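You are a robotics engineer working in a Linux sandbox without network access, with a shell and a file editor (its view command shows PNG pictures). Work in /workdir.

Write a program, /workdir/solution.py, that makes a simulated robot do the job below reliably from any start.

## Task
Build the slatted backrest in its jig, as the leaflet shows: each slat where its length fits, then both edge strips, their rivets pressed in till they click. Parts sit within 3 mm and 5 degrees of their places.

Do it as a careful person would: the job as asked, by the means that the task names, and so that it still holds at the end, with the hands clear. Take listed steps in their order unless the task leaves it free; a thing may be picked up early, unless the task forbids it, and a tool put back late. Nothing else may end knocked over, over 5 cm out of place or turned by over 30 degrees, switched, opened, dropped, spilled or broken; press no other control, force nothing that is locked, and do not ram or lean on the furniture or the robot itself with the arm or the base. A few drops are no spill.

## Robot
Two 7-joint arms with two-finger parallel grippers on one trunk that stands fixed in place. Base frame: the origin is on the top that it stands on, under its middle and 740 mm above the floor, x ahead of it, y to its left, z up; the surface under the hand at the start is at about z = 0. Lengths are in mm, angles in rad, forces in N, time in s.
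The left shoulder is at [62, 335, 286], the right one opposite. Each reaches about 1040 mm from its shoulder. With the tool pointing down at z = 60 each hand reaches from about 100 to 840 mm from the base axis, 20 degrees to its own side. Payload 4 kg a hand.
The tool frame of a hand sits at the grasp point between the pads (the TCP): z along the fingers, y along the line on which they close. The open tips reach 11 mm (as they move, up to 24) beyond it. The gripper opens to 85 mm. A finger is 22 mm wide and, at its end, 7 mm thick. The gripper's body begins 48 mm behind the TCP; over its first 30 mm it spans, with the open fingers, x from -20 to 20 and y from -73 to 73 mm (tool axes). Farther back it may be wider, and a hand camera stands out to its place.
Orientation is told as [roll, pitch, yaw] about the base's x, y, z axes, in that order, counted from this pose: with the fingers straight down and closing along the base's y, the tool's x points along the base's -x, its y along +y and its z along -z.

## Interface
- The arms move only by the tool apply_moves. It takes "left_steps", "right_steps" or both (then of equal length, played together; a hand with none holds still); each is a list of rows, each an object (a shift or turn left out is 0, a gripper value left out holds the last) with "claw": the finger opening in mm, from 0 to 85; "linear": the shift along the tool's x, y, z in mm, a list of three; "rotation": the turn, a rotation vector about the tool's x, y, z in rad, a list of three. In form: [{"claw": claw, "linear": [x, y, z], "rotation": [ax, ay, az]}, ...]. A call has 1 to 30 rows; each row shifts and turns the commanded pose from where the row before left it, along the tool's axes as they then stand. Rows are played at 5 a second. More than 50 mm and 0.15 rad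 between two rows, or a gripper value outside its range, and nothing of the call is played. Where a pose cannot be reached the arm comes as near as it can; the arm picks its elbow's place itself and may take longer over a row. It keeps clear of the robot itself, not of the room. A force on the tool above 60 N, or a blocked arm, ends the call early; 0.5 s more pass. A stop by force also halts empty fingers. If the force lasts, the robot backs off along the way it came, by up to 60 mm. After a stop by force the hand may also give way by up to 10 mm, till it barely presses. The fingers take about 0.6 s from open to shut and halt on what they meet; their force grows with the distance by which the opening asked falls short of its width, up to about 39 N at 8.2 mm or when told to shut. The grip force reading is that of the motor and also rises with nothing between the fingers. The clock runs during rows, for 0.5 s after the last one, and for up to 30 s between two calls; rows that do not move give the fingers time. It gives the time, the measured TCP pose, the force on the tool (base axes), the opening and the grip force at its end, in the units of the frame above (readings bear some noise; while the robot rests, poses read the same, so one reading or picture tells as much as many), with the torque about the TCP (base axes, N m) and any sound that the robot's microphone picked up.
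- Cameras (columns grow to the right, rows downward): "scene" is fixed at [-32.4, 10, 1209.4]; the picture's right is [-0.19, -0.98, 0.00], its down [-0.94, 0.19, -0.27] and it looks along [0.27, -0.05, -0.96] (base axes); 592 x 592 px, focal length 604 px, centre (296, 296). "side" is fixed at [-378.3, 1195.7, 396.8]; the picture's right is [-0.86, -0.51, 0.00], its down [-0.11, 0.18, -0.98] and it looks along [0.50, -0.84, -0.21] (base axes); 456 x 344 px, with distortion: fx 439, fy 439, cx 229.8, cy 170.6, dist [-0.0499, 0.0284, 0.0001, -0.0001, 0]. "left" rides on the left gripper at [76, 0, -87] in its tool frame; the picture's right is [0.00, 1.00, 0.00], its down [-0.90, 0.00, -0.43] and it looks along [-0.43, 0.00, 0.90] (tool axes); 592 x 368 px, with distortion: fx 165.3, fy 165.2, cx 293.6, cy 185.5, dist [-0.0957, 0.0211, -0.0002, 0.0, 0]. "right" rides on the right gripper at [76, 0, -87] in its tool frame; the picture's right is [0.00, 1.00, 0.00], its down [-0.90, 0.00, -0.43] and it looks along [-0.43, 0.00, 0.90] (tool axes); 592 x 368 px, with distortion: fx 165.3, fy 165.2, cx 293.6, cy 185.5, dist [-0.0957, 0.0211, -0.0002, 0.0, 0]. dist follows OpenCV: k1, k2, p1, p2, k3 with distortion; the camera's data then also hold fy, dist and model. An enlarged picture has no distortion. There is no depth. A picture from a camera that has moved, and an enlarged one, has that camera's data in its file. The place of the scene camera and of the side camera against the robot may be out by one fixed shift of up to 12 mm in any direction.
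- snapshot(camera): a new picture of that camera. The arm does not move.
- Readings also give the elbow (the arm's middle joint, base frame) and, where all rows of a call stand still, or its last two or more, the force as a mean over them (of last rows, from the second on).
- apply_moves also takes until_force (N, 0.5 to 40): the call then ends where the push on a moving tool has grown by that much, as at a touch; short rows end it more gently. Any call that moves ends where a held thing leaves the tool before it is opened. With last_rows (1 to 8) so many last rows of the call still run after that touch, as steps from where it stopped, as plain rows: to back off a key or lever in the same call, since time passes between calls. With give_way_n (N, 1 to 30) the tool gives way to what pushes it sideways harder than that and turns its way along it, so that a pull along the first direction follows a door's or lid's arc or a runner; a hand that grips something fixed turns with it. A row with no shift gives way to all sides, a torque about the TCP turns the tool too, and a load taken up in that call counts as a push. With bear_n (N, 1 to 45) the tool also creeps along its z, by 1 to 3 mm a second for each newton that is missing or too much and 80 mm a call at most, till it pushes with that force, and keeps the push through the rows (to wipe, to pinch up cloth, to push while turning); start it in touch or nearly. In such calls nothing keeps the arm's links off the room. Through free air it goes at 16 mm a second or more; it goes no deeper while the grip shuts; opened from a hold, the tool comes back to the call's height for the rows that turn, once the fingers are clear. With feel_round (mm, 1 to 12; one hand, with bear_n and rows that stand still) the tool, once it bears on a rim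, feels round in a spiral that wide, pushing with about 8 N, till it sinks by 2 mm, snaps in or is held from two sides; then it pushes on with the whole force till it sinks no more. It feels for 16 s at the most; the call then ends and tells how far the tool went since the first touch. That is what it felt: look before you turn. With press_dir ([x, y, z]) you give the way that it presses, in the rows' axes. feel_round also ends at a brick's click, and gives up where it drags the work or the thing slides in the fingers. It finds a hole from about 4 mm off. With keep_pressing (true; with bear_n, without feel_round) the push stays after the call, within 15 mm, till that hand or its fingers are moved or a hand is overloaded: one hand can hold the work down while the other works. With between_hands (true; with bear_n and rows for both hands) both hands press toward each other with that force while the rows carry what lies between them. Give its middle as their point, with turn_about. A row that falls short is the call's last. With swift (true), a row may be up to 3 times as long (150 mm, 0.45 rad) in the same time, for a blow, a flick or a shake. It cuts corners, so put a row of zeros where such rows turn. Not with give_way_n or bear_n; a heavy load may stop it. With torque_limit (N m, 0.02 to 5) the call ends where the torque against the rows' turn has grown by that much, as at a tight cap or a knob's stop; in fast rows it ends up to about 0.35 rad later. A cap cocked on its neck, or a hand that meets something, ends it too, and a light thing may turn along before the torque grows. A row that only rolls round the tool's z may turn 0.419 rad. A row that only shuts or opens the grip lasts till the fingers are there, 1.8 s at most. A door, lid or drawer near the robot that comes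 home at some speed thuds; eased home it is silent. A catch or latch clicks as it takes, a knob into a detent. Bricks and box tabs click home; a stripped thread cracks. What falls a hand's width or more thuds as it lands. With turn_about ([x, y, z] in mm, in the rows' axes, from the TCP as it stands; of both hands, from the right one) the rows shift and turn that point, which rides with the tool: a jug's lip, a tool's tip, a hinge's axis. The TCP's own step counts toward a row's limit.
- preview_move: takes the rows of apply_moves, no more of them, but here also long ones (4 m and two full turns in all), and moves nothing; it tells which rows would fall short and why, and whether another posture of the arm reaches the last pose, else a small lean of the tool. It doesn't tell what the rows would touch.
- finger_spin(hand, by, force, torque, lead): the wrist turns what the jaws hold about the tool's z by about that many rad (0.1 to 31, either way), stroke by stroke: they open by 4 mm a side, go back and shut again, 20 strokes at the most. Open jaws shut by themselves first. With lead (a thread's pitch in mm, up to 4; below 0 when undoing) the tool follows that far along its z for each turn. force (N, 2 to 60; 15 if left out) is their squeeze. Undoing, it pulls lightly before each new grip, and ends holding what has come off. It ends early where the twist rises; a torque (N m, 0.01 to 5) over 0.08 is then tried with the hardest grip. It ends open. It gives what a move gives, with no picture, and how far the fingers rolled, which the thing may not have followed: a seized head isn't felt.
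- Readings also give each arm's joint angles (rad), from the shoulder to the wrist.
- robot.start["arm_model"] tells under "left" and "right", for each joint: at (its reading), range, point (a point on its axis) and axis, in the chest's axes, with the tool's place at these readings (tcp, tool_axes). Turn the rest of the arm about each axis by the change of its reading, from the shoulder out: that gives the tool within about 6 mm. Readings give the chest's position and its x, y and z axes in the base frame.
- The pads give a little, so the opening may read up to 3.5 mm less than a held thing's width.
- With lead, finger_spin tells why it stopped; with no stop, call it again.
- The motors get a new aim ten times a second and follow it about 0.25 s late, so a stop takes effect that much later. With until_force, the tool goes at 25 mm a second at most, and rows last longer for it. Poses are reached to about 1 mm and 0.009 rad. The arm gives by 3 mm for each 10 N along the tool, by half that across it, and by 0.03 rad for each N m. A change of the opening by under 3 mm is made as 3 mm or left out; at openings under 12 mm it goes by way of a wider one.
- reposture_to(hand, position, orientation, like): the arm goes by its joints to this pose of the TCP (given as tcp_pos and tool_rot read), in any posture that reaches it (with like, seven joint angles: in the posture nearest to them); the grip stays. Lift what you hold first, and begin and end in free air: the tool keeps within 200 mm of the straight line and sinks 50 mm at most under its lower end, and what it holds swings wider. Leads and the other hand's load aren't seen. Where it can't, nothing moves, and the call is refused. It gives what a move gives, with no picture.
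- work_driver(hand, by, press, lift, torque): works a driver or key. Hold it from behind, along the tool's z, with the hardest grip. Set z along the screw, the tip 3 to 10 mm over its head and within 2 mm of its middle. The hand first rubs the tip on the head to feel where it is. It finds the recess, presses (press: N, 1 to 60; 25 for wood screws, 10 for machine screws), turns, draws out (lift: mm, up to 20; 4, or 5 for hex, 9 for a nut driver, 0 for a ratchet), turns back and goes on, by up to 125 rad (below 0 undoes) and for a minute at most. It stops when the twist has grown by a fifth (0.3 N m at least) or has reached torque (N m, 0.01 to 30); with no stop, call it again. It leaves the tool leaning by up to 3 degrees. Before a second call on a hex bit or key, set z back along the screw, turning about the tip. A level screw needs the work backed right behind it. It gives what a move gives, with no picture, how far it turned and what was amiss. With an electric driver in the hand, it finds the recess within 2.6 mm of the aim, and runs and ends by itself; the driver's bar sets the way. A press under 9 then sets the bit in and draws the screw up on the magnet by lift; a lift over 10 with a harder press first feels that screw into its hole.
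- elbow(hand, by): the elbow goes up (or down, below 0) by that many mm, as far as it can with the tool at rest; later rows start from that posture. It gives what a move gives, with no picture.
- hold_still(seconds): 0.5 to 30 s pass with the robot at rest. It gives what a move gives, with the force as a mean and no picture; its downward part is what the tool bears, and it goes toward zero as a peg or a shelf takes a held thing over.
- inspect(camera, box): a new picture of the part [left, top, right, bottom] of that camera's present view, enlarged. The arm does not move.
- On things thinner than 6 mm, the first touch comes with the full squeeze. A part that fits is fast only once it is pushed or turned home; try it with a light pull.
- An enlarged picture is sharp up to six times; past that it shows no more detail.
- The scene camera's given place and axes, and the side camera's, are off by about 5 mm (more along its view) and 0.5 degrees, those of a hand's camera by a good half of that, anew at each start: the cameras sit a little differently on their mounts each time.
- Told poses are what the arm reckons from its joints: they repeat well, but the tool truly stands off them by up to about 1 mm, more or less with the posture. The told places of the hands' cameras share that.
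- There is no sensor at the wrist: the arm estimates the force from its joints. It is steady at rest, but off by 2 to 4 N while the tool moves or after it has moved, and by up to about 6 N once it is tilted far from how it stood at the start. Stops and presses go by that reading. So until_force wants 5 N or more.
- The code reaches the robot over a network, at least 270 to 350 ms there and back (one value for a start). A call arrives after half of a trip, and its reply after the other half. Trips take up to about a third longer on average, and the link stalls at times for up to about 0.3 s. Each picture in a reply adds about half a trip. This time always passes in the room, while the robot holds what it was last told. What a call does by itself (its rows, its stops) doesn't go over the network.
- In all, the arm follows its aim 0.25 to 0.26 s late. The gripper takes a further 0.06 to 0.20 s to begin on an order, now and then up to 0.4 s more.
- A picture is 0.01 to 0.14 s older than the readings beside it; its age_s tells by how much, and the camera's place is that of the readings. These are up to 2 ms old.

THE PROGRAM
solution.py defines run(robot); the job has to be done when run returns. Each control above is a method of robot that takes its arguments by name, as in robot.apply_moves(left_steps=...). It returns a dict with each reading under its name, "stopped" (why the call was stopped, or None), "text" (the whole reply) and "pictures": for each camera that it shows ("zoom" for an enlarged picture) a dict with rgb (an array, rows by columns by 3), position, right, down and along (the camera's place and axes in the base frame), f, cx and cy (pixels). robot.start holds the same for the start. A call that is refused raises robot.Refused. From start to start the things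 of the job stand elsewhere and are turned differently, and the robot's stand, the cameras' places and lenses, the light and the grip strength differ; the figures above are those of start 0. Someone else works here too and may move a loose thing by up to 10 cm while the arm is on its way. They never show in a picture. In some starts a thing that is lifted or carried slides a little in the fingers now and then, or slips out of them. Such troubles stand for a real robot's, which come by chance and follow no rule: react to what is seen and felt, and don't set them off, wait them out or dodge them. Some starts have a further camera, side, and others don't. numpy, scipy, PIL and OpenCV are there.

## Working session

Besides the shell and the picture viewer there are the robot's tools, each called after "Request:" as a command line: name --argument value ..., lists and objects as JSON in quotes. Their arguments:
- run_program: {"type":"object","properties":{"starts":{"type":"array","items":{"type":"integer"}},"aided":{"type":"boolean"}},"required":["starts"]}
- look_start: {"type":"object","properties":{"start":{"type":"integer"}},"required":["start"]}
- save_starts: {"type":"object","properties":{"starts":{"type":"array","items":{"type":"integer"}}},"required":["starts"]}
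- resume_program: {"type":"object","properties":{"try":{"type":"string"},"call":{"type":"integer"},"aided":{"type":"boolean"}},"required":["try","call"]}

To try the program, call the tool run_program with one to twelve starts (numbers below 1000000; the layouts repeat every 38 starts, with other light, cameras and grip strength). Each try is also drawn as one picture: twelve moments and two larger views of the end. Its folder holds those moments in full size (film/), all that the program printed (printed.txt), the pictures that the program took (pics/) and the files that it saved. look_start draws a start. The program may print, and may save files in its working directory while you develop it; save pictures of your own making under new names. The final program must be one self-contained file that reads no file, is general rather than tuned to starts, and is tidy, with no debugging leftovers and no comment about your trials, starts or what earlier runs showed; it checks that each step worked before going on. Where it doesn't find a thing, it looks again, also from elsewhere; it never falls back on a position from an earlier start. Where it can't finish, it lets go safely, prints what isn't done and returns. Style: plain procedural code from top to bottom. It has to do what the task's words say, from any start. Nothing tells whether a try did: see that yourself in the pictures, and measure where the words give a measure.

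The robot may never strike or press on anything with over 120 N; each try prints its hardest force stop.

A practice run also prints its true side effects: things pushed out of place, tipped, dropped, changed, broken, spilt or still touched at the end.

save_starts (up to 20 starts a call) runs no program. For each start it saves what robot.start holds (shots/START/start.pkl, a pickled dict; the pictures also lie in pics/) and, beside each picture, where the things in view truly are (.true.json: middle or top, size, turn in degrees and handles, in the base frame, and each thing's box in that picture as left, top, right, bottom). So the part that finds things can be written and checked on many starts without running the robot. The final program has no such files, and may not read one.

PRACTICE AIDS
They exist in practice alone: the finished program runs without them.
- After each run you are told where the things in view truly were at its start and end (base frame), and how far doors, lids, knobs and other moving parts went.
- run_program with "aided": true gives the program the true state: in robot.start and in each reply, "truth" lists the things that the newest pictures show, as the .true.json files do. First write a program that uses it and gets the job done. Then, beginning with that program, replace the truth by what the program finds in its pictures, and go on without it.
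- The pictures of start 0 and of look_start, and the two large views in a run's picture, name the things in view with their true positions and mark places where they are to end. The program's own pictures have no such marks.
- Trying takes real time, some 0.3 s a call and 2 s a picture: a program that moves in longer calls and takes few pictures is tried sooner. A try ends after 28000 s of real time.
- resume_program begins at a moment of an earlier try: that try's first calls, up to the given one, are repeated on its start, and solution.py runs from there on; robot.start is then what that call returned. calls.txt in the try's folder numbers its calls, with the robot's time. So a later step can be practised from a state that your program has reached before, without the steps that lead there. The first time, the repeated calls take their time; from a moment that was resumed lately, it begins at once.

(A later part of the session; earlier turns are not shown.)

```bash
cd /workdir; wc -l src/*; cat src/a_base.py src/b_motion.py
```

```text
   270 src/a_base.py
   339 src/b_motion.py
   241 src/c_vision.py
   582 src/d_find.py
   276 src/e_grips.py
   184 src/f_seats.py
   178 src/z_run.py
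  2070 total
"""Build the slatted backrest: seven slats, two edge strips and four push rivets.

The hand cameras find and measure everything by fitting the outlines of the known parts to the
pictures. Lengths are in mm and angles in rad; a pose is a 4 x 4 matrix in the base frame.
"""
import contextlib
import functools
import heapq
import itertools
from types import SimpleNamespace

import cv2
import numpy as np
from numpy.linalg import inv, norm
from scipy import ndimage
from scipy.spatial.transform import Rotation

HANDS = ("right", "left")
UP = np.array([0.0, 0.0, 1.0])

# The parts. The frame's x points to its TOP end, and its z counts from the face under the strips.
SLAT_LENGTHS = 229.25 + 9.55 * np.arange(7)
SLAT_WIDTH, SLAT_PAD, SLAT_THICK, SLAT_HEIGHT, SLAT_TAPER = 20.0, 19.0, 7.5, 27.0, 1.4
STRIP_LENGTH, STRIP_WIDTH, STRIP_THICK, STRIP_HOLE = 246.2, 24.0, 8.0, 112.6
HEAD_RADIUS, HEAD_THICK, DOME, SHANK_RADIUS, SHANK = 7.45, 6.0, 2.4, 2.9, 16.0
RIVET_SLANT = 0.3  # Of a rivet that rests on its tip and the edge of its head.
FRAME_END, FRAME_SIDE, FRAME_TAPER, FRAME_HEIGHT, FRAME_RIM = 130.1, 142.15, 0.17, 24.2, 3.35
POCKET_PITCH, POCKET_DEPTH, POCKET_PLAY = 28.0, 7.5, 0.55
HOLES = np.array([[111, -106.1, 0], [-111, -143.9, 0], [111, 106.1, 0], [-111, 143.9, 0]])
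FEELING_PLACES = [(1.6, 0), (-1.6, 0), (0.8, 1.4), (-0.8, 1.4), (-0.8, -1.4), (0.8, -1.4), (2.4, -1.4), (3.2, 0),
                  (2.4, 1.4), (-2.4, 1.4), (-3.2, 0), (-2.4, -1.4), (0, 0)]  # Where a rivet seeks its hole.

# The arms. SIGNS turns joint readings into turns about z, y, z, y, z, y, z from the shoulder out.
SHOULDER = {"right": np.array([60.0, -330.0, 285.7]), "left": np.array([60.0, 330.0, 285.7])}
SIGNS = {"right": np.array([1, 1, -1, 1, -1, 1, -1]), "left": np.array([-1, 1, 1, 1, 1, 1, 1])}
UPPER_ARM, FOREARM, WRIST, LINK_RADIUS, ARM_GAP = 420.8, 314.4, 309.4, 62, 165
JOINT_LOW = np.array([-2.2, -2.0, -2.9, 0.45, -1.6, 0.15, -2.85])
JOINT_HIGH = np.array([2.2, 2.0, 2.9, 2.49, 1.6, 1.9, 2.85])
CAMERA_AT = np.array([76.0, 0.0, -87.0])
FLIP = np.diag([-1.0, 1.0, -1.0, 1.0])  # The tool's axes at told angles of zero.

# The height map. What is not seen to be table counts as TALL, and what lies beyond the table as a WALL.
MAP_ORIGIN, MAP_SIZE = np.array([-300, -1200]), (1300, 2300)
TABLE, TALL, WALL = -1.0, 280.0, 3000.0
POSTS = [((0, 0), 58), ((60, -330), 50), ((60, 330), 50)]  # The robot's trunk and the feet of its arms.

# All that is known during a run; run() fills it.
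job = SimpleNamespace()


class Setback(Exception):
    """A step did not work; the part in question is to be looked for and tried again."""


# ---------------------------------------------------------------------------------------- poses

def pose(at=(0, 0, 0), heading=0.0, pitch=0.0, roll=0.0):
    result = np.eye(4)
    result[:3, :3] = Rotation.from_euler("ZYX", [heading, pitch, roll]).as_matrix()
    result[:3, 3] = at
    return result


def tool_pose(at, heading, lean=0.0):
    """Fingers down with the camera on the side of heading; a positive lean raises the camera."""
    return pose(at, heading, -lean, np.pi)


def nudge(change):
    """The pose made of a shift and a rotation vector."""
    result = np.eye(4)
    result[:3, :3] = cv2.Rodrigues(np.array(change[3:6], float))[0]
    result[:3, 3] = change[:3]
    return result


def moved(base, shift):
    result = base.copy()
    result[:3, 3] += shift
    return result


def apply(base, points):
    return np.asarray(points, float) @ base[:3, :3].T + base[:3, 3]


def heading_of(vector):
    return np.arctan2(vector[1], vector[0])


def towards(heading):
    return np.array([np.cos(heading), np.sin(heading), 0.0])


def wrap(angle):
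    return (angle + np.pi) % (2 * np.pi) - np.pi


def unit(vectors):
    return vectors / np.maximum(norm(vectors, axis=-1, keepdims=True), 1e-9)


# --------------------------------------------------------------------------------------- shapes
# A shape has convex pieces (its volume) and edge samples. A sample holds a point, the edge's
# direction and the normals of the two faces that meet there. It is seen where just one of the
# faces looks at the camera; the lip of a dark hollow is seen wherever its first face does.

def edge(start, end, first, second, step, lip=False):
    start, end = np.asarray(start, float), np.asarray(end, float)
    count = max(1, round(norm(end - start) / step))
    points = start + (np.arange(count)[:, None] + 0.5) / count * (end - start)
    return np.c_[points, np.tile(np.r_[unit(end - start), first, second, lip], (count, 1))]


def ring(radius, count):
    angles = np.arange(count) * 2 * np.pi / count
    return radius * np.c_[np.cos(angles), np.sin(angles), np.zeros(count)]


def hole_lip(centre, radius, face):
    points = centre + ring(radius, 20)
    return [edge(a, b, face, unit(centre - (a + b) / 2), 9, True)
            for a, b in zip(points, np.roll(points, -1, 0))]


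def prism_edges(outline, depth, step):
    """Edges of an outline, listed anticlockwise about depth, that is swept along depth."""
    axis = unit(depth)
    ends = np.roll(outline, -1, 0)
    sides = unit(np.cross(ends - outline, axis))
    edges = []
    for a, b, side, before in zip(outline, ends, sides, np.roll(sides, 1, 0)):
        edges += [edge(a, b, -axis, side, step), edge(a + depth, b + depth, axis, side, step),
                  edge(a, a + depth, side, before, step / 2)]
    return edges


def box(xs, ys, zs):
    return np.array(list(itertools.product(xs, ys, zs)), float)


def make_shape(colour, pieces, edges, **sizes):
    return SimpleNamespace(colour=colour, pieces=pieces, points=np.vstack(pieces), edges=np.vstack(edges), **sizes)


def bar_skin(length, width, thick, top, count=233):
    """Points spread evenly over the four long faces of a bar, with their normals. top(x) is its upper face."""
    x = ((np.arange(count) + 0.5) / count - 0.5) * length
    corners = np.cumsum([0, width, thick, width, thick])
    round_it = np.arange(count) * 0.618034 % 1 * corners[-1]
    y = np.interp(round_it, corners, np.array([-1, 1, 1, -1, -1]) * width / 2)
    z = np.interp(round_it, corners, [0, 0, -thick, -thick, 0]) + top(x)
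    return np.c_[x, y, z, np.array([UP, [0, 1, 0], -UP, [0, -1, 0]])[np.digitize(round_it, corners) - 1]]


def slat_top(length, x):
    """Height of a slat's upper face above its feet."""
    rise = np.maximum(1 - (x / (length / 2 - SLAT_PAD)) ** 2, 0)
    return SLAT_THICK + (SLAT_HEIGHT - SLAT_THICK) * rise


def slat_shape(length):
    """A slat along x, arch up, with its origin between its feet."""
    xs = np.r_[-length / 2, np.linspace(-1, 1, 13) * (length / 2 - SLAT_PAD), length / 2]
    top = np.c_[xs, np.full(len(xs), -SLAT_WIDTH / 2), slat_top(length, xs)]
    bottom = top - SLAT_THICK * UP
    bottom[[0, -1], 0] += SLAT_TAPER, -SLAT_TAPER
    across = np.array([0, SLAT_WIDTH, 0])
    corners = np.stack([top, bottom, top + across, bottom + across], 1)
    sections = [np.linspace(first, second, 4) for first, second in zip(corners, corners[1:])]
    pieces = [np.vstack(section[k:k + 2]) for section in sections for k in range(3)]
    edges = prism_edges(np.vstack([top, bottom[::-1]]), across, 3)
    skin = bar_skin(length, SLAT_WIDTH, SLAT_THICK, functools.partial(slat_top, length))
    return make_shape("slat", pieces, edges, skin=skin, length=length, width=SLAT_WIDTH, height=SLAT_HEIGHT)


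def strip_shape():
    """A strip along x with its origin in the middle of its lower face."""
    corner = ring(5.0, 12)
    outline = np.array([corner[(3 * i + k) % 12] + [sx * (STRIP_LENGTH / 2 - 5), sy * (STRIP_WIDTH / 2 - 5), 0]
                        for i, (sx, sy) in enumerate(((1, 1), (-1, 1), (-1, -1), (1, -1))) for k in range(4)])
    edges = prism_edges(outline, STRIP_THICK * UP, 3)
    for x in (-STRIP_HOLE, STRIP_HOLE):
        edges += hole_lip(np.array([x, 0, STRIP_THICK]), 3.45, UP)
    xs = np.linspace(-0.5, 0.5, 34) * STRIP_LENGTH
    pieces = [box(pair, (-STRIP_WIDTH / 2, STRIP_WIDTH / 2), (0, STRIP_THICK)) for pair in zip(xs, xs[1:])]
    skin = bar_skin(STRIP_LENGTH, STRIP_WIDTH, STRIP_THICK, lambda x: STRIP_THICK)
    return make_shape("strip", pieces, edges, skin=skin, length=STRIP_LENGTH, width=STRIP_WIDTH, height=STRIP_THICK)


def rivet_shape():
    """A rivet with its origin in the middle of its head and its shank along x."""
    under, tip = HEAD_THICK / 2, HEAD_THICK / 2 + SHANK
    head = [(-under - DOME, 0.01), (-under - 0.8 * DOME, 3.3), (-under - 0.35 * DOME, 6), (-under, HEAD_RADIUS),
            (under, HEAD_RADIUS)]
    shank = [(under, SHANK_RADIUS), (tip - 2, SHANK_RADIUS), (tip, 1.8), (tip, 0.01)]
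    circle = np.roll(ring(1.0, 36), 1, 1)
    grid = np.array([radius * circle + [x, 0, 0] for x, radius in head + shank])
    ahead = np.roll(grid, -1, 1)
    faces = unit(np.cross((ahead - grid)[1:] + (ahead - grid)[:-1], grid[1:] - grid[:-1]))
    edges = []
    for i, k in itertools.product(range(len(faces)), range(36)):
        edges.append(edge(grid[i, k], grid[i + 1, k], faces[i, k], faces[i, k - 1], 1.0))
        if i not in (0, len(head)):
            edges.append(edge(grid[i, k], ahead[i, k], faces[i, k], faces[i - 1, k], 1.0))
    pieces = [grid[:len(head), ::3].reshape(-1, 3), grid[len(head):, ::6].reshape(-1, 3)]
    return make_shape("dark", pieces, edges, length=tip + under + DOME, width=2 * HEAD_RADIUS)


def frame_outline(inset, z):
    end, side = FRAME_END - inset, FRAME_SIDE - inset
    return np.array([[sx * end, sy * (side - FRAME_TAPER * sx * end), z]
                     for sx, sy in ((1, 1), (-1, 1), (-1, -1), (1, -1))])


def frame_shape():
    """The frame's rim, holes and pockets; the pieces also cover the jig and the rivet holder."""
    outer, rim, face, inner = (frame_outline(*a) for a in ((0, FRAME_RIM), (3, FRAME_RIM), (0, 0), (26, 0)))
    pieces, edges, rails = [], [], []
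    for i in range(4):
        side = unit(np.cross(outer[i] - outer[i - 1], UP))
        edges.append(edge(outer[i - 1], outer[i], UP, side, 2))
        edges += hole_lip(HOLES[i], 3.33, UP)
        pieces += [np.vstack([a[[i - 1, i]], b[[i - 1, i]]]) for a, b in ((outer, rim), (face, inner))]
        rails.append(np.vstack([outline[[i - 1, i]] * [1, 1, 0] + z * UP for outline in (outer, frame_outline(34, 0))
                                for z in (FRAME_RIM, 9 - FRAME_HEIGHT)]))
        pieces.append(box(outer[i, 0] + np.sign(outer[i, 0]) * np.array([-43, 13]),
                          outer[i, 1] + np.sign(outer[i, 1]) * np.array([-43, 13 + 6 * (outer[i, 0] > 0)]), [-5]))
    for slot, sy in itertools.product(range(7), (1, -1)):
        x, y = POCKET_PITCH * (3 - slot), sy * (SLAT_LENGTHS[slot] / 2 + POCKET_PLAY)
        half = SLAT_WIDTH / 2 + POCKET_PLAY
        edges.append(edge([x - 8, y, 0], [x + 8, y, 0], UP, [0, -sy, 0], 3, True))
        edges += [edge([x + sx * half, y - 2 * sy, 0], [x + sx * half, y - 13 * sy, 0], UP, [-sx, 0, 0], 3, True)
                  for sx in (1, -1)]
    pieces += [box((-148.5, 148.5), (-184, 184), [9 - FRAME_HEIGHT]),
               box((-125, 65), (-238, -212), [12 - FRAME_HEIGHT])]
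    return make_shape("grey", pieces, edges, rails=rails)


def tip_reach(opening):
    """How far the finger tips stand beyond the TCP."""
    return float(np.interp(opening, [0, 20, 40, 60, 85], [24.4, 24.3, 22.6, 19.2, 11.2]))


def gripper_pieces(opening):
    """Pads, fingers, linkages and palm in the tool frame."""
    y, z = opening / 2, tip_reach(opening)
    sections = [(11, [(y, z), (y + 6.5, z), (y + 6.5, z - 38), (y, z - 38)]),
                (8, [(y + 6, z - 7), (y + 14, z - 8), (y + 14, z - 45), (y + 6, z - 45)]),
                (19.5, [(y, z - 39), (y + 15, z - 36), (24, -88), (6, -88)]),
                (13, [(y + 8, z - 36), (y + 27, z - 42), (y / 4 + 64, z / 2 - 80), (58, -92), (15, -92)])]
    pieces = [np.array([[sx * half, sy * b, c] for sx in (1, -1) for b, c in section])
              for half, section in sections for sy in (1, -1)]
    return pieces + [np.vstack([box((-19, 19), (-15, 15), [-53.5]), box((-30, 30), (-42, 42), [-90])])]


def pad_shape(opening):
    """The camera's side of the two light pads in the tool frame."""
    y, z = opening / 2, tip_reach(opening) - 3.3
    edges = []
    for sy in (1, -1):
        outside = sy * (y + 6.5)
        edges += [edge([11, outside, z - 2], [11, outside, z - 32], [1, 0, 0], [0, sy, 0], 1, True),
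                  edge([11, sy * (y + 2), z - 33.95], [11, sy * (y + 6), z - 33.95], [1, 0, 0], -UP, 0.3, True),
                  edge([11, sy * (y + 2), z], [11, sy * (y + 6), z], [1, 0, 0], UP, 0.3)]
    return make_shape("dark", gripper_pieces(opening), edges)


SLATS = [slat_shape(length) for length in SLAT_LENGTHS]
STRIP, RIVET, FRAME = strip_shape(), rivet_shape(), frame_shape()
# ------------------------------------------------------------------------------ the arms' geometry

def posture(hand, tool):
    """Joint turns that reach a tool pose with the elbow straight up and the wrist bent downward, or None."""
    wrist = tool[:3, 3] - WRIST * tool[:3, 2] - SHOULDER[hand]
    cosine = (wrist @ wrist - UPPER_ARM ** 2 - FOREARM ** 2) / (2 * UPPER_ARM * FOREARM)
    if abs(cosine) >= 1:
        return None
    bend, azimuth = np.arccos(cosine), heading_of(wrist)
    lift = np.arctan2(norm(wrist[:2]), wrist[2]) - np.arctan2(FOREARM * np.sin(bend), UPPER_ARM + FOREARM * cosine)
    turn = pose(heading=azimuth, pitch=lift + bend)[:3, :3].T @ tool[:3, :3] * [-1, -1, 1]
    twist, flex = heading_of(turn[:, 2]), np.arccos(np.clip(turn[2, 2], -1, 1))
    spin = np.arctan2(turn[2, 1], -turn[2, 0])
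    joints = np.array([azimuth, lift, 0, bend, twist, flex, spin])
    return joints if (JOINT_LOW < joints).all() and (joints < JOINT_HIGH).all() else None


def strain(joints):
    """How awkward a posture is: a straight or fully bent wrist, a folded or stretched elbow."""
    return (4 * max(0, 0.35 - joints[5]) + 3 * max(0, joints[5] - 1.6) + 3 * max(0, joints[3] - 2.35)
            + 3 * max(0, 0.9 - joints[3]) + 2 * max(0, abs(joints[6]) - 2.5))


def arm_places(hand, joints):
    """For rows of joint turns: points along the arm's links, the TCPs and the tool's axes."""
    upper = Rotation.from_euler("ZY", joints[:, :2])
    fore = upper * Rotation.from_euler("ZY", joints[:, 2:4])
    last = fore * Rotation.from_euler("ZYZ", joints[:, 4:])
    elbow = SHOULDER[hand] + upper.apply(UPPER_ARM * UP)
    wrist = elbow + fore.apply(FOREARM * UP)
    tcp = wrist + last.apply(WRIST * UP)
    links = np.concatenate([np.linspace(a, b, 6, axis=1) for a, b in (
        (SHOULDER[hand], elbow), (elbow, wrist), (wrist, wrist + 0.45 * (tcp - wrist)))], 1)
    return links, tcp, last.as_matrix() * [-1, -1, 1]


def point_cloud(pieces, step):
    return np.vstack([np.linspace(a, b, int(norm(b - a) / step) + 2)
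                      for piece in pieces for a, b in itertools.combinations(piece, 2)])


@functools.lru_cache(maxsize=None)
def hand_cloud(opening, step):
    """Points on the hand in the tool frame; step is their spacing on the fingers."""
    gripper = gripper_pieces(opening)
    body = [box((63, 98), (-18, 18), (-115, -80)), box((-55, -29), (-20, 20), (-122, -84)),
            box((0, 82), (-46, 46), (-168, -138))]
    rings = [ring(radius, 24) + z * UP for radius, z in ((39, -90), (39, -115), (47, -140), (47, -180))]
    return np.vstack([point_cloud(gripper[:4], step), point_cloud(gripper[4:] + body, 4 * step), *rings])


# ---------------------------------------------------------------------------------- the height map

def cells(points):
    places = np.round(points[..., :2] - MAP_ORIGIN).astype(int)
    return np.clip(places[..., 1], 0, MAP_SIZE[1] - 1), np.clip(places[..., 0], 0, MAP_SIZE[0] - 1)


def part_heights(margin, skip=None):
    """The height of the jig and the parts on each square millimetre, all widened by margin."""
    bodies = [(thing.shape, thing.pose) for thing in job.loose + job.placed if thing is not skip]
    if job.frame is not None:
        bodies.append((FRAME, job.frame))
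    heights = np.full(MAP_SIZE[::-1], TABLE, np.float32)
    for piece in sorted((apply(where, piece) for shape, where in bodies for piece in shape.pieces),
                        key=lambda piece: piece[:, 2].max()):
        fill(heights, piece[:, :2] - MAP_ORIGIN, float(piece[:, 2].max()))
    return cv2.dilate(heights, disc(margin))


def height_map(margin, skip=None):
    return np.maximum(part_heights(margin, skip), job.room)


def headroom(points, heights):
    """How far the lowest of the points stays above the map."""
    return (points[..., 2] - heights[cells(points)]).min()


def link_room(hand, links):
    """For each posture, by how much the arm's links keep off tall things and off the other arm's shoulder."""
    links = links[:, 3:]
    above = links[..., 2] - LINK_RADIUS - job.room_for_links[cells(links)]
    aside = norm((links - SHOULDER[other_hand(hand)])[..., :2], axis=2) - ARM_GAP
    return np.minimum(above, aside).min(1)


def links_clear(hand, links):
    """Whether the links keep off tall things and off the other arm, or at least get no nearer than at first."""
    other = other_hand(hand)
    theirs, tcp, _ = arm_places(other, job.arm[other].joints[None])
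    gaps = norm(links[:, :, None] - np.vstack([theirs[0], tcp]), axis=3).min((1, 2)) - ARM_GAP
    return all(room.min() > min(0, room[0] - 3) for room in (gaps, link_room(hand, links)))


def other_hand(hand):
    return HANDS[1 - HANDS.index(hand)]


def moving_cloud(opening, load=None):
    cloud = hand_cloud(round(opening), 8)
    return cloud if load is None else np.vstack([cloud, apply(load.pose, load.shape.points)])


def travel_map():
    """Heights to stay above in free moves; low things that went unseen are cleared as well."""
    return np.maximum(height_map(8), 30) + 6


def hover_over(hand, tool, cloud, heights):
    """The lowest pose straight above a tool pose from which the arm can travel, or None."""
    rise = max(0.0, 3 - headroom(apply(tool, cloud), heights))
    hover = moved(tool, rise * UP)
    postures = [posture(hand, tool), posture(hand, hover)]
    if rise > 110 or any(joints is None for joints in postures):
        return None
    return hover if link_room(hand, arm_places(hand, np.array(postures))[0]).min() > 25 else None


# ------------------------------------------------------------------------------------------ motion

def note(reply):
    """Keep a reply's readings."""
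    for hand in HANDS:
        if hand + "_tcp_pos" in reply:
            arm = job.arm[hand]
            arm.tool = pose(reply[hand + "_tcp_pos"], *reply[hand + "_tool_rot"][::-1]) @ FLIP
            arm.joints = SIGNS[hand] * reply[hand + "_joint angles"]
            arm.opening, arm.squeeze = reply[hand + "_gripper_width"], reply[hand + "_grasp_force"]
            arm.force = np.array(reply[hand + "_contact_force"])
    job.clicks += any(line.startswith("heard") and ("snap" in line or "click" in line)
                      for line in reply["text"].splitlines())
    return reply


def check_load(hand, reply):
    """Raise a setback if the part in the hand has slipped out or turned over."""
    arm = job.arm[hand]
    if arm.load is None:
        return
    if "left the tool" in (reply["stopped"] or "") or arm.opening < 2.5:
        job.missed_at, job.attempt, arm.load = (arm.tool @ arm.load.pose)[:3, 3], None, None
        raise Setback("the part slipped out of the fingers")
    if arm.opening < 0.6 * arm.load.width:
        arm.load.width = arm.opening
        raise Setback("the part turned in the fingers")


def slide(hand, target, step=15.0, rest=0, **options):
    """Move the tool straight to a pose. Gives the last reply; its "stopped" tells of a touch."""
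    arm = job.arm[hand]
    start = arm.aim
    change = inv(start) @ target
    turn = Rotation.from_matrix(change[:3, :3]).as_rotvec()
    count = int(max(1, np.ceil(norm(change[:3, 3]) / step), np.ceil(norm(turn) / 0.1)))
    rows = [{"linear": (change[:3, 3] @ nudge(np.r_[0, 0, 0, turn * i / count])[:3, :3] / count).tolist(),
             "rotation": (turn / count).tolist()} for i in range(count)] + [{}] * rest
    arm.aim = target
    for first in range(0, len(rows), 30):
        reply = note(job.robot.apply_moves(**{hand + "_steps": rows[first:first + 30]}, **options))
        if reply["stopped"]:
            line = target[:3, 3] - start[:3, 3]
            share = np.clip((arm.tool[:3, 3] - start[:3, 3]) @ line / max(line @ line, 1e-6), 0, 1)
            arm.aim = start @ nudge(share * np.r_[change[:3, 3], turn])
            break
    if norm(arm.aim[:3, 3] - arm.tool[:3, 3]) > 25:
        arm.aim = arm.tool
    check_load(hand, reply)
    return reply


def rise(hand, height, step=15.0):
    return slide(hand, moved(job.arm[hand].aim, height * UP), step)


def steer(hand, tool):
    """Move the tool a short way to a pose, and take up as much as can be of the arm's dead band."""
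    arm = job.arm[hand]
    slide(hand, tool, 8)
    for tolerance in (0.3, 0.35, 0.4, 0.5, 0.6):
        shift = apply(tool, 35 * UP) - apply(arm.tool, 35 * UP)
        turn = Rotation.from_matrix(arm.tool[:3, :3].T @ tool[:3, :3]).as_rotvec()
        turn[abs(turn) < 0.005] = 0
        if norm(shift[:2]) < tolerance and not turn.any():
            break
        slide(hand, moved(arm.aim, 0.6 * shift) @ nudge(np.r_[0, 0, 0, 0.5 * turn]))


def lower(hand, depth):
    """Go down by some way, but stop at whatever is met; tells whether there was something."""
    return bool(slide(hand, moved(job.arm[hand].aim, -depth * UP), 5, until_force=10)["stopped"])


def touch(hand, depth):
    """Go down slowly, by some way at the most; tells whether something was touched."""
    return bool(slide(hand, moved(job.arm[hand].aim, -depth * UP), 1.2, until_force=6)["stopped"])


def set_fingers(hand, opening):
    """Open or shut the empty fingers in free air."""
    lift_clear(hand)
    if abs(job.arm[hand].opening - opening) > 1:
        note(job.robot.apply_moves(**{hand + "_steps": [{"claw": float(opening)}]}))


def swing_is_clear(hand, first, second, cloud, heights):
    """Whether the even turn of all joints from one posture to another touches nothing."""
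    joints = np.linspace(first, second, int(abs(second - first).sum() / 0.04) + 3)
    links, tcp, axes = arm_places(hand, joints)
    line = np.linspace(tcp[0], tcp[-1], len(tcp))
    if norm(tcp - line, axis=1).max() > 170 or tcp[:, 2].min() < line[:, 2].min() - 35:
        return False
    points = cloud @ axes.transpose(0, 2, 1) + tcp[:, None]
    spare = (points[..., 2] - heights[cells(points)]).min(1)
    return spare.min() >= min(0, spare[0] - 1, spare[-1] - 1) and links_clear(hand, links)


def waypoints(hand, start, goal):
    """Tool poses by way of which the arm may get from one pose to another."""
    ends = [job.arm[hand].joints, posture(hand, goal)]
    poses = [moved(end, height * UP) for end in (start, goal) for height in (10, 25, 45, 80, 150, 260)]
    azimuths = [ends[0][0], ends[1][0], (ends[0][0] + ends[1][0]) / 2, 0.0]
    spins = [ends[0][6], ends[1][6], -np.pi / 2, 0.0, np.pi / 2]
    for azimuth, spin, radius, z in itertools.product(azimuths, spins, (265, 340, 420), (90, 130, 220, 340)):
        at = SHOULDER[hand] * [1, 1, 0] + radius * towards(azimuth) + z * UP
        poses.append(tool_pose(at, azimuth - spin))
    return poses


def plan(hand, goal, barred):
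    """The tool poses of a free route to a goal, found by a best-first search, or None.

    barred lists pairs of postures between which the robot has refused to move; moves like those are avoided.
    """
    arm = job.arm[hand]
    cloud, heights = moving_cloud(arm.opening, arm.load), travel_map()
    stops = [(arm.tool, arm.joints), (goal, posture(hand, goal))]
    for tool in waypoints(hand, arm.tool, goal):
        joints = posture(hand, tool)
        if joints is not None and headroom(apply(tool, cloud), heights) > 0:
            stops.append((tool, joints))
    joints = np.array([stop[1] for stop in stops])
    costs = abs(joints[:, None] - joints).max(2) + 0.2 * abs(joints[:, None] - joints).sum(2) + 0.3
    if arm.load is not None:
        costs += np.array([max(0, stop[0][2, 3] - goal[2, 3]) / 80 for stop in stops])  # Parts are carried low.
    queue, reached = [(0.0, 0.0, [0])], set()
    for _ in range(6000):
        if not queue:
            break
        _, cost, route = heapq.heappop(queue)
        here = route[-1]
        if here in reached:
            continue
        move = joints[route[-2:]]
        if here and (any(abs(move - refused).max() < 0.1 * np.ptp(refused, axis=0).max() for refused in barred)
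                     or not swing_is_clear(hand, *move, cloud, heights)):
            continue
        if here == 1:
            return [stops[i] for i in route[1:]]
        reached.add(here)
        for step in set(range(len(stops))) - reached:
            total = cost + costs[here, step]
            heapq.heappush(queue, (total + (step != 1) * costs[step, 1], total, route + [step]))
    return None


def lift_clear(hand):
    """Raise the hand till it and its load are above all that lies below them."""
    arm = job.arm[hand]
    need = 3 - headroom(apply(arm.aim, moving_cloud(arm.opening, arm.load)), travel_map())
    if 2 < need < 120:
        rise(hand, need)


def travel(hand, goal):
    """Take the hand to a pose in free air by a route that touches nothing."""
    arm = job.arm[hand]
    lift_clear(hand)
    make_room(other_hand(hand), hand, goal)
    barred = []
    while len(barred) < 6:
        route = plan(hand, goal, barred)
        if route is None:
            break
        for tool, joints in route:
            try:
                reply = note(job.robot.reposture_to(
                    hand=hand, position=tool[:3, 3].tolist(), like=(SIGNS[hand] * joints).tolist(),
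                    orientation=Rotation.from_matrix((tool @ FLIP)[:3, :3]).as_euler("xyz").tolist()))
            except job.robot.Refused:
                barred.append(np.array([arm.joints, joints]))
                break
            arm.aim = arm.tool if reply["stopped"] else tool
            check_load(hand, reply)
            if reply["stopped"]:
                raise Setback("the arm was stopped on its way")
        else:
            return
    raise Setback("no free route")


def approach(hand, tool):
    """Take the hand, with whatever it holds, to right above a pose."""
    arm = job.arm[hand]
    hover = hover_over(hand, tool, moving_cloud(arm.opening, arm.load), travel_map())
    if hover is None:
        raise Setback("there is no room for the hand")
    travel(hand, hover)


def parking_places(hand):
    """Free poses high up near an arm's foot, from straight ahead of it round to its own side."""
    cloud, heights = moving_cloud(job.arm[hand].opening), travel_map()
    tools = [tool_pose(SHOULDER[hand] * [1, 1, 0] + 265 * towards(azimuth) + 340 * UP, azimuth)
             for azimuth in np.radians(np.arange(0, 91, 15)) * np.sign(SHOULDER[hand][1])]
    return [tool for tool in tools if hover_over(hand, tool, cloud, heights) is not None]


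def make_room(hand, worker, goal):
    """Swing an idle arm outward if it stands near the way of the other one."""
    way = np.linspace(job.arm[worker].joints, posture(worker, goal), 5)
    links, tcp, _ = arm_places(worker, way)
    busy = np.vstack([links.reshape(-1, 3), tcp])

    def distance(joints):
        links, tcp, _ = arm_places(hand, joints[None])
        return norm(np.vstack([links[0], tcp])[:, None] - busy, axis=2).min()

    if job.parking or distance(job.arm[hand].joints) > 330:
        return
    options = [(min(distance(posture(hand, tool)), 450) - 10 * abs(heading_of(tool[:3, 0])), tool)
               for tool in parking_places(hand)]
    gap, tool = max(options, key=lambda option: option[0], default=(0, None))
    if gap > distance(job.arm[hand].joints) + 20:
        job.parking = True
        try:
            travel(hand, tool)
        finally:
            job.parking = False
```

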